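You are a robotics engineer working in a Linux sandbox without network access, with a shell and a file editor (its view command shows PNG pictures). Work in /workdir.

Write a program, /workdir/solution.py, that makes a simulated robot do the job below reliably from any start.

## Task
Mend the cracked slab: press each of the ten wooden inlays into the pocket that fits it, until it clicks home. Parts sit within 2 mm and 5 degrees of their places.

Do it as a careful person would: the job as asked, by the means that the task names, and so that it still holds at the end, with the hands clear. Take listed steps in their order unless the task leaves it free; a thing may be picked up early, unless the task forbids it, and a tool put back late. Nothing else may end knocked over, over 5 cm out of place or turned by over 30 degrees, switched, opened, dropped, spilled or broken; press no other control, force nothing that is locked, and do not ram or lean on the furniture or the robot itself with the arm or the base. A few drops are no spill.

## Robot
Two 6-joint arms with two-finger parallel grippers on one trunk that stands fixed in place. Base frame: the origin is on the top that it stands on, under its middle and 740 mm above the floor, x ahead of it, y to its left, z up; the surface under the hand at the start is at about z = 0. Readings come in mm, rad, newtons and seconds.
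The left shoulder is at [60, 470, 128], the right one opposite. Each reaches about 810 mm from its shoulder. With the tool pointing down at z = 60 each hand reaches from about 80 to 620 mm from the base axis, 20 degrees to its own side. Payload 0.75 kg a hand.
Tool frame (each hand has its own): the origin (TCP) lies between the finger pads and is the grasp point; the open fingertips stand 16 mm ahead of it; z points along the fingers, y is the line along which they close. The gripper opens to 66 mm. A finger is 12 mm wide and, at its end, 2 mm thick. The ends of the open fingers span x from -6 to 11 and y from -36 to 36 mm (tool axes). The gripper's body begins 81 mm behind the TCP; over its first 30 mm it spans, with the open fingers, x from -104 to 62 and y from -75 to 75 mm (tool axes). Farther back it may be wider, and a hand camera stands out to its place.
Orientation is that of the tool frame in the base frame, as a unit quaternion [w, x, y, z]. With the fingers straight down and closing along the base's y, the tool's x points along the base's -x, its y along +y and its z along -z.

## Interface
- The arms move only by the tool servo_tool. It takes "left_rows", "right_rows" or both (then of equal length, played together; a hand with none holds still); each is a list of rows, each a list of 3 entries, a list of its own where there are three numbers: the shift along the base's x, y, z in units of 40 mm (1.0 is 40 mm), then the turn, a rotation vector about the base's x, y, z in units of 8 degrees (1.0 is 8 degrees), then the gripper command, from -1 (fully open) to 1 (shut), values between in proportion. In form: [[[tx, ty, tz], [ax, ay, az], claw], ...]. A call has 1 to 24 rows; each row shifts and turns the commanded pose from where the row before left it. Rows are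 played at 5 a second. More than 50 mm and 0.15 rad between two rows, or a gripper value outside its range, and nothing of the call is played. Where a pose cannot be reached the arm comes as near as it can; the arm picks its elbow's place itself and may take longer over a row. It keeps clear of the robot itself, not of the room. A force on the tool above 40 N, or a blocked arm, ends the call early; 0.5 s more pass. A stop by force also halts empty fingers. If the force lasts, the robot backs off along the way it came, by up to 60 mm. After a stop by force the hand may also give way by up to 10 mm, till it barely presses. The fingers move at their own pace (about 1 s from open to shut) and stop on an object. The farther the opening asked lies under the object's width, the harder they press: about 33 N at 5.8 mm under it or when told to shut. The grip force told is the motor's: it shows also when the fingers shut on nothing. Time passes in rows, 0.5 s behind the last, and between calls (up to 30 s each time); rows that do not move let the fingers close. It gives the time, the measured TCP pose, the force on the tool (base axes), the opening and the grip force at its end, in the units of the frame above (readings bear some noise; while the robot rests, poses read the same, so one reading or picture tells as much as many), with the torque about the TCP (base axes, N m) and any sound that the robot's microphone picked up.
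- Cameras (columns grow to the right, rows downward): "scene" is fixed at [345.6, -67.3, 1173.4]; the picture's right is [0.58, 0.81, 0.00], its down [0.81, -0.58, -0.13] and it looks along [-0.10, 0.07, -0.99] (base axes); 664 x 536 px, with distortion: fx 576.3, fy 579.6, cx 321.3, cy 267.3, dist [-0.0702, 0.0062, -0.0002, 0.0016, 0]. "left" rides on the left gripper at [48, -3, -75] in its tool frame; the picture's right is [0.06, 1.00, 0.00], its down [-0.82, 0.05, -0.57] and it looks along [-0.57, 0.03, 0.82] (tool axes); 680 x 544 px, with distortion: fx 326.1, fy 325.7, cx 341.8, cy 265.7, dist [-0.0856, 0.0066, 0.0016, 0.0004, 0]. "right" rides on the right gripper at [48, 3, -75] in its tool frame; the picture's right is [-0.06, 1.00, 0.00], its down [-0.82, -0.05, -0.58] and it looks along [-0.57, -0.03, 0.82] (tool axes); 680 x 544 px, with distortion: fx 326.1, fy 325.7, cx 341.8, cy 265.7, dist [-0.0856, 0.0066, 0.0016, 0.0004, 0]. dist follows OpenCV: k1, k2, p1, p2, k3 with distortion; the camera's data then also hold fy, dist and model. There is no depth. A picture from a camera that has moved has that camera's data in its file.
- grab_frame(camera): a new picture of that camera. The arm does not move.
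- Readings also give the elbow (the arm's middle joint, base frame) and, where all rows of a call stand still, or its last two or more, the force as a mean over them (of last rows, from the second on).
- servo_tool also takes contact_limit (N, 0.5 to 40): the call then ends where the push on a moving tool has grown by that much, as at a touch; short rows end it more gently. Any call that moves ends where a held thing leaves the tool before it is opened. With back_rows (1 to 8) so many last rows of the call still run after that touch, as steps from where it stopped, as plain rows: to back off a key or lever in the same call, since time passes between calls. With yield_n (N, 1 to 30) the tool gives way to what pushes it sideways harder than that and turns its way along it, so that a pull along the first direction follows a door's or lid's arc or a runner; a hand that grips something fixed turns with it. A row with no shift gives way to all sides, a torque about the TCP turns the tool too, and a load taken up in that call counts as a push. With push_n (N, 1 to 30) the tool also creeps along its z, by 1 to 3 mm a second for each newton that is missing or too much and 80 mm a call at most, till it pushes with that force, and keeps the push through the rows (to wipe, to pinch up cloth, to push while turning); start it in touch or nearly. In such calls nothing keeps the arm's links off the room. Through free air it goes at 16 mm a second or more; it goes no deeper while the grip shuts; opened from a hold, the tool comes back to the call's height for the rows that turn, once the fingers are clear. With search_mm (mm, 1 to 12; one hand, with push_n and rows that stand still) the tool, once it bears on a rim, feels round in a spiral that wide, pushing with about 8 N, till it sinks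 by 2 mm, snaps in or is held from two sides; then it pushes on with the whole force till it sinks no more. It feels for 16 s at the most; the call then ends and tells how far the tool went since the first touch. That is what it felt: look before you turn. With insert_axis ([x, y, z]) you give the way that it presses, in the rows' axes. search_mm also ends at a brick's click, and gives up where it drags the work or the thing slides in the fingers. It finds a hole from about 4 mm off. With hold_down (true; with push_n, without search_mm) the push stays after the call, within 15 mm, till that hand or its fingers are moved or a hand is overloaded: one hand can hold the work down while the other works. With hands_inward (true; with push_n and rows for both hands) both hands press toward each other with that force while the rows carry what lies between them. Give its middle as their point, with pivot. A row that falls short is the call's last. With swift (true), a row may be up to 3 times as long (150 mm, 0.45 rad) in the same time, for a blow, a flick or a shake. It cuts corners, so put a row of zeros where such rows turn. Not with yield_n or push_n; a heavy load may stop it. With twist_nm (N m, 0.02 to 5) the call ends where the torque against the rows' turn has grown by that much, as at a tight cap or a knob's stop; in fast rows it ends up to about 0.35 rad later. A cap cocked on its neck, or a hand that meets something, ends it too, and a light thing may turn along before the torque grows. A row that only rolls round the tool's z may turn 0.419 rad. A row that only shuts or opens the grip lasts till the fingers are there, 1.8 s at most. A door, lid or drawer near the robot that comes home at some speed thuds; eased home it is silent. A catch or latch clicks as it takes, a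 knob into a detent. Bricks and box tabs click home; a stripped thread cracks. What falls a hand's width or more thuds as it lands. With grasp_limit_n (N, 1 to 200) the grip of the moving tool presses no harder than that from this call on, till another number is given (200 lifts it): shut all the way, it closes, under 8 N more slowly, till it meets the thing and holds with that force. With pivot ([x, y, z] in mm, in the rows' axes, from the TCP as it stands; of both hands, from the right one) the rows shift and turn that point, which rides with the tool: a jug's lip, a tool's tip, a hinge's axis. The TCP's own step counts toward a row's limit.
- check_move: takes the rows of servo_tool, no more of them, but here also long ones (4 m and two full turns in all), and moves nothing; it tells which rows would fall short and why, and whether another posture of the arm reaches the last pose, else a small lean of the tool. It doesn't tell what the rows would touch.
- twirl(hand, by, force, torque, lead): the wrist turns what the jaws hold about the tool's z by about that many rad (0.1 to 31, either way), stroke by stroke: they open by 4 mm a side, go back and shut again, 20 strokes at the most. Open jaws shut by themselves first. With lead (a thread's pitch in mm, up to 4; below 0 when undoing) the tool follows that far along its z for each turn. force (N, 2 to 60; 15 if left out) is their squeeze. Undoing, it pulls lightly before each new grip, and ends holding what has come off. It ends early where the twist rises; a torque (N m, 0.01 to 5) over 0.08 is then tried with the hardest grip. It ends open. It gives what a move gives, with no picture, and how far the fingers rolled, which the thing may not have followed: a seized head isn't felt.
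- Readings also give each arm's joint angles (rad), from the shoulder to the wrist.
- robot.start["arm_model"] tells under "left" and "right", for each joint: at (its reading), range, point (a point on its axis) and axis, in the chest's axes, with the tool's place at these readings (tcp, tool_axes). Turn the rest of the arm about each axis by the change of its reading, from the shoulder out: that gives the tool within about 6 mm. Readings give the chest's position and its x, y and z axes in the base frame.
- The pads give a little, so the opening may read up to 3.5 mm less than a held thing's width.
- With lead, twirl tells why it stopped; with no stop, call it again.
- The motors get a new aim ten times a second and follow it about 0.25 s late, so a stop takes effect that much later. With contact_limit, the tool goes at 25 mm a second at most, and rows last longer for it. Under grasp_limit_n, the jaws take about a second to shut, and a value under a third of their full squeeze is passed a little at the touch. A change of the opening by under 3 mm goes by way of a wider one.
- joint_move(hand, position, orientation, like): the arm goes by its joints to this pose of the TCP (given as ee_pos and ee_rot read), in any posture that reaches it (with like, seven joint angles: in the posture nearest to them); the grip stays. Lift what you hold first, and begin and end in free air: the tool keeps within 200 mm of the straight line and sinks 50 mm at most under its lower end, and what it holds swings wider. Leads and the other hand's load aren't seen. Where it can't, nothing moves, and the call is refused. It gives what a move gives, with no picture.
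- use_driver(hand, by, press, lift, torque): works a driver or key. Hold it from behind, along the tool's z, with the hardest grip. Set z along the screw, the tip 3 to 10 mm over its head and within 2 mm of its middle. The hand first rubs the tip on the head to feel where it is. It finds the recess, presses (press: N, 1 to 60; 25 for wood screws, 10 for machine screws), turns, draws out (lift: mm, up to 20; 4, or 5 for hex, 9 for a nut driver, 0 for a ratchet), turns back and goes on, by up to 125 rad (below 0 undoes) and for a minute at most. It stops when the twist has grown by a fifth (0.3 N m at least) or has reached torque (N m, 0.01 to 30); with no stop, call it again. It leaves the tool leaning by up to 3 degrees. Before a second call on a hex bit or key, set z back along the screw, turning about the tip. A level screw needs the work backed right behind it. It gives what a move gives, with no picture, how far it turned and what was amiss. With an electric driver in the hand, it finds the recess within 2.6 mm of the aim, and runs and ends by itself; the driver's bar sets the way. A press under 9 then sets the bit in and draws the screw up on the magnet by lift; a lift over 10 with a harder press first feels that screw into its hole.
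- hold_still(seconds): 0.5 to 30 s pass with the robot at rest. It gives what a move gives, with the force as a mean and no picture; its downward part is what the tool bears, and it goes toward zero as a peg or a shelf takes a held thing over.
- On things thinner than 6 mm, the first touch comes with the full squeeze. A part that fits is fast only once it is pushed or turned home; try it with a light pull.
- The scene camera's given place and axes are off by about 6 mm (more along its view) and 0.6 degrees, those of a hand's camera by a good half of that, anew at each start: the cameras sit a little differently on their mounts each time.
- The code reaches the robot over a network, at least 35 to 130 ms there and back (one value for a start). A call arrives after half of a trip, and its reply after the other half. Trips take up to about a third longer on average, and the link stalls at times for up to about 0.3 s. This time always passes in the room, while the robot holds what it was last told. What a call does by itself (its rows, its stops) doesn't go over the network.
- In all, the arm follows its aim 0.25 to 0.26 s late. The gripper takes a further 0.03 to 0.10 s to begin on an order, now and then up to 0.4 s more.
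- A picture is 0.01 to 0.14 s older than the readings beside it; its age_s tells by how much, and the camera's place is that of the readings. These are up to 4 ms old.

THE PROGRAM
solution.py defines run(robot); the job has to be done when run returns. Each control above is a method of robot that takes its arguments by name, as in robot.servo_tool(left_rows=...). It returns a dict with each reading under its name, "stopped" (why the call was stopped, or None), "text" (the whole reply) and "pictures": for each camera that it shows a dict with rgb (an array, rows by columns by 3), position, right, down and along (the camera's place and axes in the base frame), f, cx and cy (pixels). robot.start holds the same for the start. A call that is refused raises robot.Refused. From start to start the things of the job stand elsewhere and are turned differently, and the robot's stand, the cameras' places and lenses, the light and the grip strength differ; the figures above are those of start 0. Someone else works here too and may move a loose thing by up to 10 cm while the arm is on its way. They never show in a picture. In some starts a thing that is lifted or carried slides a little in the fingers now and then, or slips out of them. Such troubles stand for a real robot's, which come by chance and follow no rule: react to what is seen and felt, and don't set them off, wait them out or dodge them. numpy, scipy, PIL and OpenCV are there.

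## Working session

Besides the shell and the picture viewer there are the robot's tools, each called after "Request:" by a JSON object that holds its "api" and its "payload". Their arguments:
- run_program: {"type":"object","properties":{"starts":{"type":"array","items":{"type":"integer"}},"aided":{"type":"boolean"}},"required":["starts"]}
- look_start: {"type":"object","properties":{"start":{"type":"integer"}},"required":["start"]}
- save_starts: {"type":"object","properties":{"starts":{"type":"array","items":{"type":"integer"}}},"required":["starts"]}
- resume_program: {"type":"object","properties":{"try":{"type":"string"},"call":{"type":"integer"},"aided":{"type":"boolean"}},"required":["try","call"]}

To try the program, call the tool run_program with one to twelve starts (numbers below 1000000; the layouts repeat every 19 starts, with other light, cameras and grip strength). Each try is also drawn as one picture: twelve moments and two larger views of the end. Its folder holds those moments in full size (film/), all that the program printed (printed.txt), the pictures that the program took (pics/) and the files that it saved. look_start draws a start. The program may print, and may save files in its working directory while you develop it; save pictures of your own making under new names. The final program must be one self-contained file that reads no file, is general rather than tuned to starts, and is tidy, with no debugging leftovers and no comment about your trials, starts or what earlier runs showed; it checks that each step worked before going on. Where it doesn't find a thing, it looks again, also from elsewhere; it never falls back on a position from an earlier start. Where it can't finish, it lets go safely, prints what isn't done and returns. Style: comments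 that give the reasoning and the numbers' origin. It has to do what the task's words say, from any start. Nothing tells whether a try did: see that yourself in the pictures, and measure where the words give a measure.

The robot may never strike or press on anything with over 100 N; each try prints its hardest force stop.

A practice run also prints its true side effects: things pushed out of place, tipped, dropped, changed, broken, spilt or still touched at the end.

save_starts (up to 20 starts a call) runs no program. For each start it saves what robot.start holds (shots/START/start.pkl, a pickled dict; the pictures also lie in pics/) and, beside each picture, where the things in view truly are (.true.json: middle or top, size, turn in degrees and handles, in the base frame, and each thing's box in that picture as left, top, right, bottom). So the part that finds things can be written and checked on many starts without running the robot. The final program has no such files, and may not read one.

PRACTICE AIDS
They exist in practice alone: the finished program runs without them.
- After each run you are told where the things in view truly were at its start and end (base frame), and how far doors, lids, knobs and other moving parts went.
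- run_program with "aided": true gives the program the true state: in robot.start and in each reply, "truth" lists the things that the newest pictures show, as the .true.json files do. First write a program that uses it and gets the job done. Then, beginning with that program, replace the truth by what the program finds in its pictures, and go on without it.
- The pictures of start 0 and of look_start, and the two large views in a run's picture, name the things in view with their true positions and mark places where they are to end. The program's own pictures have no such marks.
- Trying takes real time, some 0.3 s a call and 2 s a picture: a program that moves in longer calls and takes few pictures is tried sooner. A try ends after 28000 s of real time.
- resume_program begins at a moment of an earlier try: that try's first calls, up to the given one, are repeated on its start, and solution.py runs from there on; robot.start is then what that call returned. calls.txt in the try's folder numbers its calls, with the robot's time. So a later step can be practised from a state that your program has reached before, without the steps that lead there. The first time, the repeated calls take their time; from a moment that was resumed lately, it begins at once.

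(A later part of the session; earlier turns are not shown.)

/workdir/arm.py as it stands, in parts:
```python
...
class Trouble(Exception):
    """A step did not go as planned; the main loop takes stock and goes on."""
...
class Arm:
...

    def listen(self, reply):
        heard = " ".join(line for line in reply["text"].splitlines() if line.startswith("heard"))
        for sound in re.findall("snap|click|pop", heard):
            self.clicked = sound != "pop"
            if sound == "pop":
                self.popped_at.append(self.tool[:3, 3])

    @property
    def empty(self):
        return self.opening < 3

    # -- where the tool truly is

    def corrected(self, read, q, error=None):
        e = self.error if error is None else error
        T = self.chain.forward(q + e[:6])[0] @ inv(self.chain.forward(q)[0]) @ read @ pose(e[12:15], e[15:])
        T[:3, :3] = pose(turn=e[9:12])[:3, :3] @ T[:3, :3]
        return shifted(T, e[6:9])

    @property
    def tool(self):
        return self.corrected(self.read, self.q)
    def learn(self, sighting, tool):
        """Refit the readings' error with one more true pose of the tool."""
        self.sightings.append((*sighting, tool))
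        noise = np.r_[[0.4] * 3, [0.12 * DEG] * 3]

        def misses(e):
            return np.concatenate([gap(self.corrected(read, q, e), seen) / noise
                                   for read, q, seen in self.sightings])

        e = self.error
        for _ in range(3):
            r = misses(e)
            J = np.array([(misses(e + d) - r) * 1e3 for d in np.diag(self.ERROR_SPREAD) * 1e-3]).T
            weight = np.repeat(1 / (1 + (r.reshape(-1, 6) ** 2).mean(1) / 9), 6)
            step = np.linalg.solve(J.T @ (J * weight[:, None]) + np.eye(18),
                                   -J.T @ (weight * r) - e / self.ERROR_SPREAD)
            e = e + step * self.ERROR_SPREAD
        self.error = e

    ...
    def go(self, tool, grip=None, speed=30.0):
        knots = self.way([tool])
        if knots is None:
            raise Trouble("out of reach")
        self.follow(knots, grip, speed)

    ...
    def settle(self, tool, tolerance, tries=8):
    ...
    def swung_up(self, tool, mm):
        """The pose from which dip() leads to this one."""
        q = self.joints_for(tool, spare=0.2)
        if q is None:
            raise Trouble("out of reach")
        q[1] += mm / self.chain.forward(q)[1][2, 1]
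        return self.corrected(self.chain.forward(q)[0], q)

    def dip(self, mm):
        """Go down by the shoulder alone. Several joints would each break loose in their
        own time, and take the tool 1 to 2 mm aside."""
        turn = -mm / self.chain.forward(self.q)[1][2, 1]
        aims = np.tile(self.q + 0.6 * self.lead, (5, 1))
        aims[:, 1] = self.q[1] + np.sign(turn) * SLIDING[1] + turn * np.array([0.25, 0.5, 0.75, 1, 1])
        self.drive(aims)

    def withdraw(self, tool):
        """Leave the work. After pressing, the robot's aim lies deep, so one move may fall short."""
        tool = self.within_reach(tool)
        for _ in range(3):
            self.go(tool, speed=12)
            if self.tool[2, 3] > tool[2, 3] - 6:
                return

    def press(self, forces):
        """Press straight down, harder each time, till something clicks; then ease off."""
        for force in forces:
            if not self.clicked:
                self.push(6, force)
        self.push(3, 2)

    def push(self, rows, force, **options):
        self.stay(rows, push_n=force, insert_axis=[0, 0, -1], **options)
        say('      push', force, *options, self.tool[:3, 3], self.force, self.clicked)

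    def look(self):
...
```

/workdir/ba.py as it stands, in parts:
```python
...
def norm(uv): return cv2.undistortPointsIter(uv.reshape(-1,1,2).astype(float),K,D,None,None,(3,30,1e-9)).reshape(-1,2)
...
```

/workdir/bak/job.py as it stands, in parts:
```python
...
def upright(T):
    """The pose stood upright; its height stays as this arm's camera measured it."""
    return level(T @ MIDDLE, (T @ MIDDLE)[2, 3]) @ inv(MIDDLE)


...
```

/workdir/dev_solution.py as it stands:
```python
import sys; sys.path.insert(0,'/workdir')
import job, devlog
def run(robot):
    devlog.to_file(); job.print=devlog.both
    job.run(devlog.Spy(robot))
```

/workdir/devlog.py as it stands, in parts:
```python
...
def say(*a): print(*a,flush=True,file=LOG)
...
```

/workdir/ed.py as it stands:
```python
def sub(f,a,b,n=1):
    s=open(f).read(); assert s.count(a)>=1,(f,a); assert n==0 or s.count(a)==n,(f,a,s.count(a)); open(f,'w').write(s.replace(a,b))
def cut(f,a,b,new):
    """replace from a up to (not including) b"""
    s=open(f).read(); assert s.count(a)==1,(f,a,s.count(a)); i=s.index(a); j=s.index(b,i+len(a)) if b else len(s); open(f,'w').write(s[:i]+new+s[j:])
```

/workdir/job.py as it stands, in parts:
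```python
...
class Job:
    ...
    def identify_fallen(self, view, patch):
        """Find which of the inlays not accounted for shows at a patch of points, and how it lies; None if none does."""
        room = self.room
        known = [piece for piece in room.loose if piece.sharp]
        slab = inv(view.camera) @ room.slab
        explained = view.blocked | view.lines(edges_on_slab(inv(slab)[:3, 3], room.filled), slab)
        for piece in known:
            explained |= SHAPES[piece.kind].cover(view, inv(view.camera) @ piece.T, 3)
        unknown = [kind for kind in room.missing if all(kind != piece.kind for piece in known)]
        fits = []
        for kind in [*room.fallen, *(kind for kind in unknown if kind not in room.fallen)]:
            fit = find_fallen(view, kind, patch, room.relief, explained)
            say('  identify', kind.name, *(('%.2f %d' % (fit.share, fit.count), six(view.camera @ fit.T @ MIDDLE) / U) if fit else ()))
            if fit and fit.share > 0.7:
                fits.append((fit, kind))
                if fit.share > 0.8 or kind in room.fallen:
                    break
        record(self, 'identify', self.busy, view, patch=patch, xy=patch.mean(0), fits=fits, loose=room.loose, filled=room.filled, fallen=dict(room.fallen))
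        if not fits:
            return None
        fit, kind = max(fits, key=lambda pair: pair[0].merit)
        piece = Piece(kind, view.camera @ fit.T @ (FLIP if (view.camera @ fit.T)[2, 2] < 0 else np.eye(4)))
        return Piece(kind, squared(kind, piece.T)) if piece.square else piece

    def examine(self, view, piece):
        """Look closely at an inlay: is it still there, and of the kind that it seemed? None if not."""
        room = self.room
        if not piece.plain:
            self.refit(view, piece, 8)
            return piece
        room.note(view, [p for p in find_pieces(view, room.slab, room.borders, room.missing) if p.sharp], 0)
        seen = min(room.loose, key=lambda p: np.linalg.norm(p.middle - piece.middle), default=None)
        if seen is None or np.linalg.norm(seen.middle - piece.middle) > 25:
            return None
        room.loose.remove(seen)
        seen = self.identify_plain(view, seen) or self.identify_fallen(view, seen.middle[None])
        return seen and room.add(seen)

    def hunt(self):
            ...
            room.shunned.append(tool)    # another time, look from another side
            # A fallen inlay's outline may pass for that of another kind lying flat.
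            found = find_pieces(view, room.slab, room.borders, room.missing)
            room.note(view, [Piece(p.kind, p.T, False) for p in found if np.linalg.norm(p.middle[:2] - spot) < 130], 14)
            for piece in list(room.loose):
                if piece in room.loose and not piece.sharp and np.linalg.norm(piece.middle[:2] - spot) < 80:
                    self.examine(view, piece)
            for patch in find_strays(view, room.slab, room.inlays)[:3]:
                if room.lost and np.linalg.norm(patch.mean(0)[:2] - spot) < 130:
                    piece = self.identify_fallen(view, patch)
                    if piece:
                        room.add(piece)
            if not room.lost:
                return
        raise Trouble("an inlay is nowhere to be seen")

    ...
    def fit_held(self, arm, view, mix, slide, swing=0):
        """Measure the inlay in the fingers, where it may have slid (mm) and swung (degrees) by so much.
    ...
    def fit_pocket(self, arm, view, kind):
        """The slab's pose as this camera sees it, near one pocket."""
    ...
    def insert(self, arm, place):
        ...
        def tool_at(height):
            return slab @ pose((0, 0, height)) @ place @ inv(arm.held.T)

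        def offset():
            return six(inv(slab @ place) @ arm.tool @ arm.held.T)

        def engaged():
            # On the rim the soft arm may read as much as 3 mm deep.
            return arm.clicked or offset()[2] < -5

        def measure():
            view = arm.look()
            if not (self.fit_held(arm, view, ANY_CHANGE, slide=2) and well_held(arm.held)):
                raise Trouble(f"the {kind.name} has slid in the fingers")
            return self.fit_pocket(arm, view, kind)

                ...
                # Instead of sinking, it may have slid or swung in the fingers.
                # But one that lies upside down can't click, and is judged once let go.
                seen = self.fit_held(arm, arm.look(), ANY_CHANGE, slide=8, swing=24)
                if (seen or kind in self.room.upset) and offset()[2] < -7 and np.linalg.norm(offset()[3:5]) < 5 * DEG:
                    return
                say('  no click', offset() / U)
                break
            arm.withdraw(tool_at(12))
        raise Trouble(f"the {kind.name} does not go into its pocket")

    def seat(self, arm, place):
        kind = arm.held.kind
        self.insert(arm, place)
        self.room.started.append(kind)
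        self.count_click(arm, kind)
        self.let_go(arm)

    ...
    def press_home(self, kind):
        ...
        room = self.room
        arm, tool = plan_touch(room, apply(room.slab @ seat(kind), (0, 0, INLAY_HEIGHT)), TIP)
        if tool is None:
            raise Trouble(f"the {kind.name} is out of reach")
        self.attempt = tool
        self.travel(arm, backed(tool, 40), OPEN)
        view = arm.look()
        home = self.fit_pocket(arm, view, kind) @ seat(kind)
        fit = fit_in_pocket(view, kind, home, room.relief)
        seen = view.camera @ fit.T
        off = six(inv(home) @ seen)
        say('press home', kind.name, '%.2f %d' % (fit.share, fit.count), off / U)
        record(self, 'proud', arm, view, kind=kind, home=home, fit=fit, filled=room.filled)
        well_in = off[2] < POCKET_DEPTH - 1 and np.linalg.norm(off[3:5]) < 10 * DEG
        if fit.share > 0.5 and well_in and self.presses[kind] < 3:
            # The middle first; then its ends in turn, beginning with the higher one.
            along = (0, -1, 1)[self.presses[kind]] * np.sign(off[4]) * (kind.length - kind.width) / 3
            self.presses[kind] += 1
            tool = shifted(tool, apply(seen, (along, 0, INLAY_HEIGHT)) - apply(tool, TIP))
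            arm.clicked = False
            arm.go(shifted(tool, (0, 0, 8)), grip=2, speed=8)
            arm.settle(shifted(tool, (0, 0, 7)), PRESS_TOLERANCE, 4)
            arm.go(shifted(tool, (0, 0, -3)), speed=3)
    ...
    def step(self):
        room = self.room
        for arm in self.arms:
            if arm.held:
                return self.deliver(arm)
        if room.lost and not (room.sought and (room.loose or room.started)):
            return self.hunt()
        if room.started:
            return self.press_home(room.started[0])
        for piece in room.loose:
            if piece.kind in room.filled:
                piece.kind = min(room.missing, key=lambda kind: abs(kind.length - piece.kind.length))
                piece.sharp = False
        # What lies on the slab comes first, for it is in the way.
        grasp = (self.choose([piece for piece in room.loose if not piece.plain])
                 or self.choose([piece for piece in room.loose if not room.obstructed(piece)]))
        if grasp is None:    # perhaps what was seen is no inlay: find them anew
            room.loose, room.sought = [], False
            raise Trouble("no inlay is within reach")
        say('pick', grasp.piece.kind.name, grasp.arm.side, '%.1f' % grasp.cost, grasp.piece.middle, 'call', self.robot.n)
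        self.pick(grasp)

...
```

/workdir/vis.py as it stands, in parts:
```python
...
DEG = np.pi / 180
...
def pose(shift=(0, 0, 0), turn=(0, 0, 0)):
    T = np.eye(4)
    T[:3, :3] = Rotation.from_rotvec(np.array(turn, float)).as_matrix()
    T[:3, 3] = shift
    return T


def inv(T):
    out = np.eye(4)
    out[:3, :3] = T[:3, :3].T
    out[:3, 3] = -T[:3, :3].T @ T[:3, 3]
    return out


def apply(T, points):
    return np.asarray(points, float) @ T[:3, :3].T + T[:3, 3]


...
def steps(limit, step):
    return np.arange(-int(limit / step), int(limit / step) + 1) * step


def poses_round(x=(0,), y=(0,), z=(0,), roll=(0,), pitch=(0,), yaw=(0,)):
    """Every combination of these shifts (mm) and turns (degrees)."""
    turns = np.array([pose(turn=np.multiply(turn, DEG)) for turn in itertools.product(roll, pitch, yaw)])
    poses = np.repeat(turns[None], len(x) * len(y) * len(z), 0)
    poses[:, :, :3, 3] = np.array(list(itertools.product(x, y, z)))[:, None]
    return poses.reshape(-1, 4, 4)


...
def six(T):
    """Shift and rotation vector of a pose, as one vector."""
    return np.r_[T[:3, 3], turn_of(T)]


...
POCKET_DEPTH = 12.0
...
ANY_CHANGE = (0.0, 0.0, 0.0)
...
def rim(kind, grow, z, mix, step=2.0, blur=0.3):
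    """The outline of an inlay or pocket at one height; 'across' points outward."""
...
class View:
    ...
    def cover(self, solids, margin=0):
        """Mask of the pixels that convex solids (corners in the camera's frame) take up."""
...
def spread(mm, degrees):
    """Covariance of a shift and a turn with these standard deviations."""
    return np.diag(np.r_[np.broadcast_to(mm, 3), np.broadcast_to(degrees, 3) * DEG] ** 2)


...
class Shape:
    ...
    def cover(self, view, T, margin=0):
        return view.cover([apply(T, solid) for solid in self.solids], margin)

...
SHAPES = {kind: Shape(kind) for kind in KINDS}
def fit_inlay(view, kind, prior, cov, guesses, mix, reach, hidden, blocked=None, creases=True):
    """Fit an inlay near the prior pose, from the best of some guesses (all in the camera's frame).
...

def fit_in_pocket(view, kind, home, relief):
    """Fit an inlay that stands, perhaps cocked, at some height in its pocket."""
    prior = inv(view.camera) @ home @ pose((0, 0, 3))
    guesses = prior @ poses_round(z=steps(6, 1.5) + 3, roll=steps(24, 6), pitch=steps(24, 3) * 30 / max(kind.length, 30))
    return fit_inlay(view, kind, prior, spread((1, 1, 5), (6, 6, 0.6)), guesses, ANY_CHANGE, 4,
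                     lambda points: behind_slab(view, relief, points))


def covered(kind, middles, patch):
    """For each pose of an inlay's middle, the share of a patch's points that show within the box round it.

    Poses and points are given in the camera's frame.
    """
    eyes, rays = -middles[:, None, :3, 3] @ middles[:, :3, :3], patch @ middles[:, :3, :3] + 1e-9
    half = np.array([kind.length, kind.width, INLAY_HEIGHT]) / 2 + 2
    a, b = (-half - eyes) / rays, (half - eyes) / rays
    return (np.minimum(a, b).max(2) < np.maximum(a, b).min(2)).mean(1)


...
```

```bash
cd /workdir && rm -rf bak3 && mkdir bak3 && cp vis.py arm.py plan.py job.py bak3/ && cat > e5.py <<'E'
from ed import *
cut('vis.py','def fit_in_pocket(','def covered(','''def fit_in_pocket(view, kind, home):
    """Fit an inlay that stands, perhaps cocked, at some height in its pocket."""
    prior = inv(view.camera) @ home @ pose((0, 0, 3))
    guesses = prior @ poses_round(z=steps(6, 1.5) + 3, roll=steps(24, 6),
                                  pitch=steps(24, 3) * 30 / max(kind.length, 30))
    # Only its upper edges count, for the lower ones are mistaken for the pocket's rim.
    return fit_inlay(view, kind, prior, spread((1, 1, 5), (6, 6, 0.6)), guesses, ANY_CHANGE, 4,
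                     lambda points: apply(inv(home) @ view.camera, points)[:, 2] < POCKET_DEPTH + 5.5)


def well_in(home, T):
    """Whether an inlay stands so deep and so upright in its pocket that a press may bring it home."""
    off = six(inv(home) @ T)
    return -4 < off[2] < POCKET_DEPTH - 1 and np.linalg.norm(off[3:5]) < 10 * DEG


''')
sub('job.py','''        fit = fit_in_pocket(view, kind, home, room.relief)
''','''        fit = fit_in_pocket(view, kind, home)
''')
sub('job.py','''        well_in = off[2] < POCKET_DEPTH - 1 and np.linalg.norm(off[3:5]) < 10 * DEG
        if fit.share > 0.5 and well_in and self.presses[kind] < 3:''','''        if fit.share > 0.5 and well_in(home, seen) and self.presses[kind] < 3:''')
sub('plan.py','''    @property
    def lost(self):''','''    @property
    def unknown(self):
        """The kinds that have not been made out anywhere."""
        return [kind for kind in self.missing if not any(piece.sharp and piece.kind == kind for piece in self.loose)]

    @property
    def lost(self):''')
sub('job.py','''        known = [piece for piece in room.loose if piece.sharp]
        slab = inv''','''        slab = inv''')
sub('job.py','''        for piece in known:
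            explained |= SHAPES[piece.kind].cover(view, inv(view.camera) @ piece.T, 3)
        unknown = [kind for kind in room.missing if all(kind != piece.kind for piece in known)]
        fits = []
        for kind in [*room.fallen, *(kind for kind in unknown if kind not in room.fallen)]:''','''        for piece in room.loose:
            if piece.sharp:
                explained |= SHAPES[piece.kind].cover(view, inv(view.camera) @ piece.T, 3)
        fits = []
        for kind in [*room.fallen, *(kind for kind in room.unknown if kind not in room.fallen)]:''')
sub('job.py','''    def examine(self, view, piece):''','''    def identify_started(self, arm, view, patch):
        """Whether a patch of points is an inlay that has come to stand in its own pocket."""
        room = self.room
        for kind in room.unknown:
            if np.linalg.norm(patch.mean(0)[:2] - (room.slab @ seat(kind))[:2, 3]) < kind.length / 2:
                home = self.fit_pocket(arm, view, kind) @ seat(kind)
                fit = fit_in_pocket(view, kind, home)
                say('  in pocket?', kind.name, '%.2f %d' % (fit.share, fit.count), six(inv(home) @ view.camera @ fit.T) / U)
                if fit.share > 0.8 and well_in(home, view.camera @ fit.T):
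                    room.fallen.pop(kind, None)
                    room.started.append(kind)
                    return True
        return False

    def examine(self, view, piece):''')
sub('job.py','''                if room.lost and np.linalg.norm(patch.mean(0)[:2] - spot) < 130:
                    piece =''','''                near = np.linalg.norm(patch.mean(0)[:2] - spot) < 130
                if room.lost and near and not self.identify_started(arm, view, patch):
                    piece =''')
cut('job.py','''        for _ in range(3):
            arm.go(tool_at(4), speed=8)''','''        raise Trouble(f"the {kind.name} does not go into its pocket")''','''        for approach in range(6):
            arm.go(tool_at(4), speed=8)
            slab = measure()
            arm.settle(arm.swung_up(tool_at(0), 3), tolerance, 6)
            say('  hover', offset() / U)
            arm.dip(7)
            say('  down', offset() / U, arm.force)
            # Pushed while it stands this far off on the rim, it would swing in the fingers.
            if approach < 4 and np.linalg.norm(offset()[:2]) > 1.5 and offset()[2] > -3:
                arm.withdraw(tool_at(8))
                continue
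            arm.push(3, 6)
            if not engaged():    # it has to feel its way
                arm.push(2, 12, search_mm=4)
                say('  searched', offset() / U)
            if not engaged():
                arm.withdraw(tool_at(12))
                continue
            arm.press((12, 12, 20))
            # Without a click it is judged once let go, unless it has swung: a round one could then roll away.
            if arm.clicked or not kind.round or kind in self.room.upset and upright():
                return
            if self.fit_held(arm, arm.look(), ANY_CHANGE, slide=8, swing=24) and upright():
                return
            say('  no click', offset() / U)
            break
''')
E
cat ed.py; sed -n '/arm.press((12, 12, 20))/,/does not go/p' job.py
```

```text
def sub(f,a,b,n=1):
    s=open(f).read(); assert s.count(a)>=1,(f,a); assert n==0 or s.count(a)==n,(f,a,s.count(a)); open(f,'w').write(s.replace(a,b))
def cut(f,a,b,new):
    """replace from a up to (not including) b"""
    s=open(f).read(); assert s.count(a)==1,(f,a,s.count(a)); i=s.index(a); j=s.index(b,i+len(a)) if b else len(s); open(f,'w').write(s[:i]+new+s[j:])
                arm.press((12, 12, 20))
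                if arm.clicked:
                    return
                # Instead of sinking, it may have slid or swung in the fingers.
                # But one that lies upside down can't click, and is judged once let go.
                seen = self.fit_held(arm, arm.look(), ANY_CHANGE, slide=8, swing=24)
                if (seen or kind in self.room.upset) and offset()[2] < -7 and np.linalg.norm(offset()[3:5]) < 5 * DEG:
                    return
                say('  no click', offset() / U)
                break
            arm.withdraw(tool_at(12))
        raise Trouble(f"the {kind.name} does not go into its pocket")
```

```bash
cd /workdir && python - <<'E'
s=open('e5.py').read()
s=s.replace("range(6):\n            arm.go","range(5):\n            arm.go").replace("approach < 4","approach < 3")
a=s.index("            # Without a click it is judged once let go"); b=s.index("            say('  no click'")
s=s[:a]+'''            if arm.clicked or not kind.round:    # without a click, it is judged once let go
                return
            # A round one may have swung in the fingers instead of sinking, and would then roll away.
            seen = self.fit_held(arm, arm.look(), ANY_CHANGE, slide=8, swing=24)
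            if (seen or kind in self.room.upset) and offset()[2] < -7 and np.linalg.norm(offset()[3:5]) < 5 * DEG:
                return
'''+s[b:]
open('e5.py','w').write(s)
E
python e5.py && python -c "import job" && cp dev_solution.py solution.py && sed -n '/def insert/,/does not go/p' job.py
```

```text
    def insert(self, arm, place):
        """Bring the held inlay over its pocket by sight, lower it and press it in."""
        kind = arm.held.kind
        slab = self.room.slab
        # Its ends, too, should be within 0.5 mm.
        yaw = 3 * DEG if kind.round else 0.5 / (kind.length / 2)
        tolerance = np.r_[0.7, 0.7, 1.5, DEG, DEG, yaw]

        def tool_at(height):
            return slab @ pose((0, 0, height)) @ place @ inv(arm.held.T)

        def offset():
            return six(inv(slab @ place) @ arm.tool @ arm.held.T)

        def engaged():
            # On the rim the soft arm may read as much as 3 mm deep.
            return arm.clicked or offset()[2] < -5

        def measure():
            view = arm.look()
            if not (self.fit_held(arm, view, ANY_CHANGE, slide=2) and well_held(arm.held)):
                raise Trouble(f"the {kind.name} has slid in the fingers")
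            return self.fit_pocket(arm, view, kind)

        self.attempt = tool_at(0)
        self.travel(arm, tool_at(24))
        slab = measure()
        for approach in range(5):
            arm.go(tool_at(4), speed=8)
            slab = measure()
            arm.settle(arm.swung_up(tool_at(0), 3), tolerance, 6)
            say('  hover', offset() / U)
            arm.dip(7)
            say('  down', offset() / U, arm.force)
            # Pushed while it stands this far off on the rim, it would swing in the fingers.
            if approach < 3 and np.linalg.norm(offset()[:2]) > 1.5 and offset()[2] > -3:
                arm.withdraw(tool_at(8))
                continue
            arm.push(3, 6)
            if not engaged():    # it has to feel its way
                arm.push(2, 12, search_mm=4)
                say('  searched', offset() / U)
            if not engaged():
                arm.withdraw(tool_at(12))
                continue
            arm.press((12, 12, 20))
            if arm.clicked or not kind.round:    # without a click, it is judged once let go
                return
            # A round one may have swung in the fingers instead of sinking, and would then roll away.
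            seen = self.fit_held(arm, arm.look(), ANY_CHANGE, slide=8, swing=24)
            if (seen or kind in self.room.upset) and offset()[2] < -7 and np.linalg.norm(offset()[3:5]) < 5 * DEG:
                return
            say('  no click', offset() / U)
            break
        raise Trouble(f"the {kind.name} does not go into its pocket")
```

Request:
{"api": "run_program", "payload": {"starts": [1020,1021,1022,1023,1024,1025,1027,1029,1032,1034,1035,1036]}}

```text
start 1020: the program ran to its end; ended at 592 s after 391 calls; force stops 0; side effects: none; picture: runs/029_start1020/film.png
truly, at the start (base frame, mm): butterfly inlay middle [387.0, -325.0, 11.0], turned 40.0 degrees; butterfly inlay middle [305.0, 393.0, 11.0], turned -103.0 degrees; butterfly inlay middle [407.0, 305.0, 11.0], turned 103.0 degrees; butterfly inlay middle [91.0, -258.0, 11.0], turned -168.0 degrees; butterfly inlay middle [489.0, 71.0, 11.0], turned 23.0 degrees; butterfly inlay middle [275.0, -351.0, 11.0], turned -102.0 degrees; butterfly inlay middle [106.0, 256.0, 11.0], turned -53.0 degrees; round inlay middle [515.0, 253.0, 11.0], turned -23.0 degrees; round inlay middle [69.0, -145.0, 11.0], turned -159.0 degrees; round inlay middle [495.0, -345.0, 11.0], turned 178.0 degrees; cracked slab middle [318.0, 0.0, 15.0], turned -90.0 degrees
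truly, at the end (base frame, mm): butterfly inlay middle [323.0, 186.0, 29.0], turned -90.0 degrees; butterfly inlay middle [307.0, 131.0, 29.0], turned -90.0 degrees; butterfly inlay middle [315.0, 77.0, 29.0], turned 90.0 degrees; butterfly inlay middle [316.0, 25.0, 29.0], turned -89.0 degrees; butterfly inlay middle [331.0, -27.0, 29.0], turned 90.0 degrees; butterfly inlay middle [322.0, -79.0, 29.0], turned 90.0 degrees; butterfly inlay middle [321.0, -127.0, 29.0], turned -90.0 degrees; round inlay middle [361.0, -181.0, 29.0], turned 155.0 degrees; round inlay middle [279.0, -175.0, 29.0], turned -160.0 degrees; round inlay middle [383.0, 23.0, 29.0], turned 88.0 degrees
Trying again: stopped in row 1 (left hand): the held thing left the tool; the commanded pose is now the measured one
Trying again: the round 16 has slid in the fingers
Trying again: the butterfly 88 is not where it was
All ten inlays are home.

start 1021: the program ran to its end; ended at 746 s after 474 calls; force stops 0; side effects: none; picture: runs/029_start1021/film.png
truly, at the start (base frame, mm): butterfly inlay middle [429.0, -340.0, 11.0], turned 1.0 degrees; butterfly inlay middle [220.0, 437.0, 11.0], turned 112.0 degrees; butterfly inlay middle [457.0, 403.0, 11.0], turned 8.0 degrees; butterfly inlay middle [266.0, -248.0, 11.0], turned 34.0 degrees; butterfly inlay middle [367.0, 365.0, 11.0], turned 5.0 degrees; butterfly inlay middle [139.0, -316.0, 11.0], turned 108.0 degrees; butterfly inlay middle [168.0, 355.0, 11.0], turned 31.0 degrees; round inlay middle [76.0, 121.0, 11.0], turned -5.0 degrees; round inlay middle [211.0, -50.0, 11.0], turned 37.0 degrees; round inlay middle [521.0, -361.0, 11.0], turned 1.0 degrees; cracked slab middle [368.0, 50.0, 15.0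], turned -90.0 degrees
truly, at the end (base frame, mm): butterfly inlay middle [373.0, 235.0, 29.0], turned 90.0 degrees; butterfly inlay middle [356.0, 180.0, 29.0], turned 91.0 degrees; butterfly inlay middle [364.0, 126.0, 29.0], turned -90.0 degrees; butterfly inlay middle [365.0, 74.0, 29.0], turned 90.0 degrees; butterfly inlay middle [380.0, 22.0, 29.0], turned -90.0 degrees; butterfly inlay middle [371.0, -30.0, 29.0], turned -90.0 degrees; butterfly inlay middle [370.0, -78.0, 29.0], turned -90.0 degrees; round inlay middle [410.0, -132.0, 29.0], turned -95.0 degrees; round inlay middle [328.0, -126.0, 29.0], turned 37.0 degrees; round inlay middle [432.0, 72.0, 29.0], turned -92.0 degrees
Trying again: stopped in row 8 (left hand): the held thing left the tool; the commanded pose is now the measured one
Trying again: stopped in row 11 (left hand): the held thing left the tool; the commanded pose is now the measured one
All ten inlays are home.

start 1022: the program ran to its end; ended at 628 s after 382 calls; force stops 0; side effects: none; picture: runs/029_start1022/film.png
truly, at the start (base frame, mm): butterfly inlay middle [551.0, -68.0, 11.0], turned -167.0 degrees; butterfly inlay middle [165.0, 274.0, 11.0], turned -81.0 degrees; butterfly inlay middle [272.0, 265.0, 11.0], turned 12.0 degrees; butterfly inlay middle [338.0, -318.0, 11.0], turned 59.0 degrees; butterfly inlay middle [541.0, 89.0, 11.0], turned 67.0 degrees; butterfly inlay middle [440.0, -342.0, 11.0], turned -71.0 degrees; butterfly inlay middle [360.0, 239.0, 11.0], turned 75.0 degrees; round inlay middle [122.0, 65.0, 11.0], turned 69.0 degrees; round inlay middle [185.0, -159.0, 11.0], turned 171.0 degrees; round inlay middle [218.0, -6.0, 11.0], turned -3.0 degrees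; cracked slab middle [368.0, -50.0, 15.0], turned -90.0 degrees
truly, at the end (base frame, mm): butterfly inlay middle [374.0, 136.0, 29.0], turned -90.0 degrees; butterfly inlay middle [357.0, 81.0, 29.0], turned -90.0 degrees; butterfly inlay middle [365.0, 27.0, 29.0], turned 90.0 degrees; butterfly inlay middle [366.0, -25.0, 29.0], turned 90.0 degrees; butterfly inlay middle [381.0, -77.0, 29.0], turned 90.0 degrees; butterfly inlay middle [371.0, -129.0, 29.0], turned -90.0 degrees; butterfly inlay middle [371.0, -177.0, 29.0], turned 90.0 degrees; round inlay middle [410.0, -231.0, 29.0], turned 145.0 degrees; round inlay middle [328.0, -225.0, 29.0], turned 170.0 degrees; round inlay middle [433.0, -27.0, 29.0], turned -129.0 degrees
Trying again: the butterfly 56 has slipped out
Trying again: stopped in row 1 (right hand): the held thing left the tool; the commanded pose is now the measured one
Trying again: the butterfly 88 has slid in the fingers
Trying again: the inlay is not where it was
All ten inlays are home.

start 1023: the program ran to its end; ended at 485 s after 324 calls; force stops 0; side effects: none; picture: runs/029_start1023/film.png
truly, at the start (base frame, mm): butterfly inlay middle [155.0, -268.0, 11.0], turned 29.0 degrees; butterfly inlay middle [116.0, 150.0, 11.0], turned -32.0 degrees; butterfly inlay middle [223.0, 365.0, 11.0], turned -137.0 degrees; butterfly inlay middle [188.0, 52.0, 11.0], turned -163.0 degrees; butterfly inlay middle [528.0, 155.0, 11.0], turned 7.0 degrees; butterfly inlay middle [435.0, -270.0, 11.0], turned -84.0 degrees; butterfly inlay middle [465.0, 377.0, 11.0], turned 7.0 degrees; round inlay middle [358.0, 500.0, 11.0], turned 66.0 degrees; round inlay middle [223.0, -269.0, 11.0], turned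 86.0 degrees; round inlay middle [539.0, 52.0, 11.0], turned -13.0 degrees; cracked slab middle [368.0, 50.0, 15.0], turned -90.0 degrees
truly, at the end (base frame, mm): butterfly inlay middle [373.0, 235.0, 29.0], turned 90.0 degrees; butterfly inlay middle [357.0, 180.0, 29.0], turned -90.0 degrees; butterfly inlay middle [364.0, 126.0, 29.0], turned -90.0 degrees; butterfly inlay middle [365.0, 74.0, 29.0], turned -90.0 degrees; butterfly inlay middle [380.0, 22.0, 29.0], turned 90.0 degrees; butterfly inlay middle [371.0, -30.0, 29.0], turned 90.0 degrees; butterfly inlay middle [370.0, -78.0, 29.0], turned -90.0 degrees; round inlay middle [410.0, -132.0, 29.0], turned 66.0 degrees; round inlay middle [328.0, -126.0, 29.0], turned 88.0 degrees; round inlay middle [432.0, 72.0, 29.0], turned 33.0 degrees
All ten inlays are home.

start 1024: the program ran to its end; ended at 520 s after 332 calls; force stops 0; side effects: none; picture: runs/029_start1024/film.png
truly, at the start (base frame, mm): butterfly inlay middle [408.0, -370.0, 11.0], turned 114.0 degrees; butterfly inlay middle [177.0, 158.0, 11.0], turned 137.0 degrees; butterfly inlay middle [594.0, 329.0, 11.0], turned -62.0 degrees; butterfly inlay middle [148.0, 67.0, 11.0], turned 142.0 degrees; butterfly inlay middle [513.0, 247.0, 11.0], turned 172.0 degrees; butterfly inlay middle [569.0, -235.0, 11.0], turned 108.0 degrees; butterfly inlay middle [383.0, 323.0, 11.0], turned 123.0 degrees; round inlay middle [203.0, 319.0, 11.0], turned 93.0 degrees; round inlay middle [392.0, -292.0, 11.0], turned 165.0 degrees; round inlay middle [267.0, -361.0, 11.0], turned 69.0 degrees; cracked slab middle [368.0, 50.0, 15.0], turned -90.0 degrees
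truly, at the end (base frame, mm): butterfly inlay middle [374.0, 233.0, 29.0], turned -90.0 degrees; butterfly inlay middle [358.0, 178.0, 29.0], turned 90.0 degrees; butterfly inlay middle [365.0, 124.0, 29.0], turned 90.0 degrees; butterfly inlay middle [366.0, 72.0, 29.0], turned 90.0 degrees; butterfly inlay middle [382.0, 20.0, 29.0], turned -90.0 degrees; butterfly inlay middle [372.0, -32.0, 29.0], turned 90.0 degrees; butterfly inlay middle [372.0, -80.0, 29.0], turned 90.0 degrees; round inlay middle [412.0, -134.0, 29.0], turned 143.0 degrees; round inlay middle [330.0, -128.0, 29.0], turned 168.0 degrees; round inlay middle [433.0, 70.0, 29.0], turned -105.0 degrees
All ten inlays are home.

start 1025: the program ran to its end; ended at 572 s after 372 calls; force stops 0; side effects: none; picture: runs/029_start1025/film.png
truly, at the start (base frame, mm): butterfly inlay middle [50.0, -273.0, 11.0], turned 171.0 degrees; butterfly inlay middle [62.0, 185.0, 11.0], turned -122.0 degrees; butterfly inlay middle [359.0, 480.0, 11.0], turned 120.0 degrees; butterfly inlay middle [216.0, -300.0, 11.0], turned -62.0 degrees; butterfly inlay middle [223.0, 379.0, 11.0], turned 141.0 degrees; butterfly inlay middle [449.0, -262.0, 11.0], turned -10.0 degrees; butterfly inlay middle [66.0, 89.0, 11.0], turned 29.0 degrees; round inlay middle [270.0, 295.0, 11.0], turned 143.0 degrees; round inlay middle [447.0, -326.0, 11.0], turned 0.0 degrees; round inlay middle [399.0, -246.0, 11.0], turned 125.0 degrees; cracked slab middle [318.0, 0.0, 15.0], turned -90.0 degrees
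truly, at the end (base frame, mm): butterfly inlay middle [323.0, 185.0, 29.0], turned 90.0 degrees; butterfly inlay middle [307.0, 130.0, 29.0], turned 90.0 degrees; butterfly inlay middle [314.0, 76.0, 29.0], turned 90.0 degrees; butterfly inlay middle [315.0, 24.0, 29.0], turned 90.0 degrees; butterfly inlay middle [330.0, -28.0, 29.0], turned -90.0 degrees; butterfly inlay middle [321.0, -80.0, 29.0], turned -90.0 degrees; butterfly inlay middle [320.0, -128.0, 29.0], turned 90.0 degrees; round inlay middle [360.0, -182.0, 29.0], turned 102.0 degrees; round inlay middle [278.0, -176.0, 29.0], turned -46.0 degrees; round inlay middle [382.0, 22.0, 29.0], turned 43.0 degrees
Trying again: stopped in row 15 (left hand): the held thing left the tool; the commanded pose is now the measured one
Trying again: the butterfly 72 has slipped out
Trying again: stopped in row 1 (left hand): the held thing left the tool; the commanded pose is now the measured one
Trying again: the butterfly 72 has slid in the fingers
Trying again: the round 16 has slid in the fingers
All ten inlays are home.

start 1027: the program ran to its end; ended at 486 s after 316 calls; force stops 0; side effects: none; picture: runs/029_start1027/film.png
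truly, at the start (base frame, mm): butterfly inlay middle [289.0, -440.0, 11.0], turned -41.0 degrees; butterfly inlay middle [234.0, 536.0, 11.0], turned 19.0 degrees; butterfly inlay middle [492.0, 93.0, 11.0], turned 101.0 degrees; butterfly inlay middle [127.0, -64.0, 11.0], turned 110.0 degrees; butterfly inlay middle [409.0, 353.0, 11.0], turned 133.0 degrees; butterfly inlay middle [384.0, -365.0, 11.0], turned -109.0 degrees; butterfly inlay middle [180.0, 295.0, 11.0], turned -164.0 degrees; round inlay middle [114.0, 116.0, 11.0], turned -10.0 degrees; round inlay middle [450.0, -259.0, 11.0], turned -126.0 degrees; round inlay middle [496.0, -45.0, 11.0], turned 82.0 degrees; cracked slab middle [318.0, 50.0, 15.0], turned -90.0 degrees
truly, at the end (base frame, mm): butterfly inlay middle [324.0, 235.0, 29.0], turned 90.0 degrees; butterfly inlay middle [307.0, 180.0, 29.0], turned -90.0 degrees; butterfly inlay middle [315.0, 126.0, 29.0], turned -90.0 degrees; butterfly inlay middle [316.0, 74.0, 29.0], turned 89.0 degrees; butterfly inlay middle [331.0, 22.0, 29.0], turned -90.0 degrees; butterfly inlay middle [321.0, -30.0, 29.0], turned -90.0 degrees; butterfly inlay middle [321.0, -78.0, 29.0], turned -90.0 degrees; round inlay middle [360.0, -133.0, 29.0], turned -56.0 degrees; round inlay middle [278.0, -126.0, 29.0], turned -123.0 degrees; round inlay middle [383.0, 71.0, 29.0], turned 96.0 degrees
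Trying again: the round 30 has slid in the fingers
All ten inlays are home.

start 1029: the program ran to its end; ended at 497 s after 328 calls; force stops 0; side effects: none; picture: runs/029_start1029/film.png
truly, at the start (base frame, mm): butterfly inlay middle [226.0, -440.0, 11.0], turned -122.0 degrees; butterfly inlay middle [258.0, 470.0, 11.0], turned -106.0 degrees; butterfly inlay middle [201.0, 293.0, 11.0], turned 168.0 degrees; butterfly inlay middle [425.0, -355.0, 11.0], turned 74.0 degrees; butterfly inlay middle [374.0, 328.0, 11.0], turned -83.0 degrees; butterfly inlay middle [501.0, -114.0, 11.0], turned -95.0 degrees; butterfly inlay middle [506.0, 88.0, 11.0], turned 13.0 degrees; round inlay middle [107.0, 166.0, 11.0], turned 13.0 degrees; round inlay middle [117.0, -237.0, 11.0], turned 174.0 degrees; round inlay middle [345.0, -449.0, 11.0], turned 54.0 degrees; cracked slab middle [318.0, 0.0, 15.0], turned -90.0 degrees
truly, at the end (base frame, mm): butterfly inlay middle [322.0, 185.0, 29.0], turned -90.0 degrees; butterfly inlay middle [306.0, 130.0, 29.0], turned -90.0 degrees; butterfly inlay middle [314.0, 76.0, 29.0], turned 90.0 degrees; butterfly inlay middle [315.0, 24.0, 29.0], turned 90.0 degrees; butterfly inlay middle [330.0, -28.0, 29.0], turned 90.0 degrees; butterfly inlay middle [321.0, -80.0, 29.0], turned -90.0 degrees; butterfly inlay middle [320.0, -128.0, 29.0], turned 90.0 degrees; round inlay middle [360.0, -182.0, 29.0], turned -112.0 degrees; round inlay middle [278.0, -176.0, 29.0], turned 175.0 degrees; round inlay middle [382.0, 22.0, 29.0], turned -80.0 degrees
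Trying again: the round 30 has slid in the fingers
All ten inlays are home.

start 1032: the program ran to its end; ended at 976 s after 600 calls; force stops 0; side effects: none; picture: runs/029_start1032/film.png
truly, at the start (base frame, mm): butterfly inlay middle [559.0, -90.0, 11.0], turned 91.0 degrees; butterfly inlay middle [447.0, 230.0, 11.0], turned 106.0 degrees; butterfly inlay middle [162.0, 6.0, 11.0], turned 116.0 degrees; butterfly inlay middle [122.0, -171.0, 11.0], turned -11.0 degrees; butterfly inlay middle [412.0, 358.0, 11.0], turned 122.0 degrees; butterfly inlay middle [269.0, -468.0, 11.0], turned -121.0 degrees; butterfly inlay middle [344.0, 187.0, 11.0], turned 9.0 degrees; round inlay middle [133.0, 161.0, 11.0], turned -56.0 degrees; round inlay middle [307.0, -396.0, 11.0], turned -41.0 degrees; round inlay middle [513.0, -313.0, 11.0], turned 171.0 degrees; cracked slab middle [318.0, -100.0, 15.0], turned -90.0 degrees
truly, at the end (base frame, mm): butterfly inlay middle [323.0, 85.0, 29.0], turned -90.0 degrees; butterfly inlay middle [307.0, 30.0, 29.0], turned -90.0 degrees; butterfly inlay middle [314.0, -24.0, 29.0], turned -90.0 degrees; butterfly inlay middle [315.0, -76.0, 29.0], turned -90.0 degrees; butterfly inlay middle [330.0, -128.0, 29.0], turned 90.0 degrees; butterfly inlay middle [321.0, -180.0, 29.0], turned 90.0 degrees; butterfly inlay middle [320.0, -228.0, 29.0], turned -90.0 degrees; round inlay middle [360.0, -282.0, 29.0], turned -56.0 degrees; round inlay middle [278.0, -276.0, 29.0], turned -41.0 degrees; round inlay middle [382.0, -78.0, 29.0], turned -9.0 degrees; cracked slab middle [318.0, -100.0, 15.0], turned -90.0 degrees
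Trying again: the butterfly 56 has slipped out
Trying again: stopped in row 2 (right hand): the held thing left the tool; the commanded pose is now the measured one
Trying again: the butterfly 56 is not where it was
Trying again: the butterfly 56 has slid in the fingers
Trying again: the round 16 does not go into its pocket
Trying again: the round 16 has swung in the fingers
Trying again: the butterfly 56 has slid in the fingers
Trying again: the round 30 has slid in the fingers
Trying again: the fingers don't get round the butterfly 88
All ten inlays are home.

start 1034: the program ran to its end; ended at 614 s after 394 calls; force stops 0; side effects: none; picture: runs/029_start1034/film.png
truly, at the start (base frame, mm): butterfly inlay middle [106.0, -244.0, 11.0], turned -31.0 degrees; butterfly inlay middle [143.0, 173.0, 11.0], turned -106.0 degrees; butterfly inlay middle [327.0, 308.0, 11.0], turned -162.0 degrees; butterfly inlay middle [328.0, -320.0, 11.0], turned -123.0 degrees; butterfly inlay middle [147.0, 249.0, 11.0], turned 14.0 degrees; butterfly inlay middle [501.0, -99.0, 11.0], turned 133.0 degrees; butterfly inlay middle [592.0, 181.0, 11.0], turned -127.0 degrees; round inlay middle [93.0, 79.0, 11.0], turned 13.0 degrees; round inlay middle [440.0, -276.0, 11.0], turned 126.0 degrees; round inlay middle [91.0, -1.0, 11.0], turned 73.0 degrees; cracked slab middle [318.0, 0.0, 15.0], turned -90.0 degrees
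truly, at the end (base frame, mm): butterfly inlay middle [324.0, 184.0, 29.0], turned -90.0 degrees; butterfly inlay middle [308.0, 129.0, 29.0], turned 90.0 degrees; butterfly inlay middle [315.0, 75.0, 29.0], turned 89.0 degrees; butterfly inlay middle [316.0, 23.0, 29.0], turned -90.0 degrees; butterfly inlay middle [331.0, -29.0, 29.0], turned -91.0 degrees; butterfly inlay middle [321.0, -81.0, 29.0], turned 90.0 degrees; butterfly inlay middle [320.0, -129.0, 29.0], turned -90.0 degrees; round inlay middle [360.0, -183.0, 29.0], turned 72.0 degrees; round inlay middle [278.0, -177.0, 29.0], turned 78.0 degrees; round inlay middle [383.0, 21.0, 29.0], turned -146.0 degrees
Trying again: the round 22 is not where it was
Trying again: an inlay is nowhere to be seen
Trying again: the butterfly 40 has slipped out
Trying again: stopped in row 2 (left hand): the held thing left the tool; the commanded pose is now the measured one
All ten inlays are home.

start 1035: the program ran to its end; ended at 632 s after 391 calls; force stops 0; side effects: none; picture: runs/029_start1035/film.png
truly, at the start (base frame, mm): butterfly inlay middle [167.0, -207.0, 11.0], turned 3.0 degrees; butterfly inlay middle [601.0, 55.0, 11.0], turned 127.0 degrees; butterfly inlay middle [355.0, 394.0, 11.0], turned -172.0 degrees; butterfly inlay middle [111.0, -334.0, 11.0], turned -175.0 degrees; butterfly inlay middle [505.0, 248.0, 11.0], turned 5.0 degrees; butterfly inlay middle [487.0, -220.0, 11.0], turned -166.0 degrees; butterfly inlay middle [528.0, -1.0, 11.0], turned 93.0 degrees; round inlay middle [136.0, -111.0, 11.0], turned -73.0 degrees; round inlay middle [536.0, -315.0, 11.0], turned -144.0 degrees; round inlay middle [185.0, -387.0, 11.0], turned 99.0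 degrees; cracked slab middle [318.0, -100.0, 15.0], turned -90.0 degrees
truly, at the end (base frame, mm): butterfly inlay middle [323.0, 85.0, 29.0], turned -90.0 degrees; butterfly inlay middle [307.0, 30.0, 29.0], turned 90.0 degrees; butterfly inlay middle [314.0, -24.0, 29.0], turned -90.0 degrees; butterfly inlay middle [315.0, -76.0, 29.0], turned 90.0 degrees; butterfly inlay middle [330.0, -128.0, 29.0], turned -90.0 degrees; butterfly inlay middle [321.0, -180.0, 29.0], turned 90.0 degrees; butterfly inlay middle [320.0, -228.0, 29.0], turned 90.0 degrees; round inlay middle [360.0, -282.0, 29.0], turned -70.0 degrees; round inlay middle [278.0, -276.0, 29.0], turned 171.0 degrees; round inlay middle [382.0, -78.0, 29.0], turned -28.0 degrees; cracked slab middle [318.0, -100.0, 15.0], turned -90.0 degrees
Trying again: the inlay is not where it was
Trying again: the round 16 has slid in the fingers
Trying again: the inlay is not where it was
All ten inlays are home.

start 1036: the program ran to its end; ended at 610 s after 383 calls; force stops 0; side effects: none; picture: runs/029_start1036/film.png
truly, at the start (base frame, mm): butterfly inlay middle [599.0, -198.0, 11.0], turned -119.0 degrees; butterfly inlay middle [319.0, 354.0, 11.0], turned 82.0 degrees; butterfly inlay middle [386.0, 452.0, 11.0], turned 83.0 degrees; butterfly inlay middle [126.0, -97.0, 11.0], turned -137.0 degrees; butterfly inlay middle [535.0, 38.0, 11.0], turned 64.0 degrees; butterfly inlay middle [440.0, -356.0, 11.0], turned 144.0 degrees; butterfly inlay middle [153.0, -43.0, 11.0], turned 99.0 degrees; round inlay middle [527.0, 145.0, 11.0], turned 54.0 degrees; round inlay middle [401.0, -458.0, 11.0], turned 34.0 degrees; round inlay middle [253.0, -330.0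, 11.0], turned 68.0 degrees; cracked slab middle [368.0, -50.0, 15.0], turned -90.0 degrees
truly, at the end (base frame, mm): butterfly inlay middle [373.0, 135.0, 29.0], turned -90.0 degrees; butterfly inlay middle [357.0, 80.0, 29.0], turned -90.0 degrees; butterfly inlay middle [364.0, 26.0, 29.0], turned -90.0 degrees; butterfly inlay middle [365.0, -26.0, 29.0], turned 91.0 degrees; butterfly inlay middle [380.0, -78.0, 29.0], turned 90.0 degrees; butterfly inlay middle [371.0, -130.0, 29.0], turned 90.0 degrees; butterfly inlay middle [370.0, -178.0, 29.0], turned 90.0 degrees; round inlay middle [410.0, -232.0, 29.0], turned -70.0 degrees; round inlay middle [328.0, -226.0, 29.0], turned 34.0 degrees; round inlay middle [432.0, -28.0, 29.0], turned -105.0 degrees
Trying again: the round 16 does not go into its pocket
All ten inlays are home.
```

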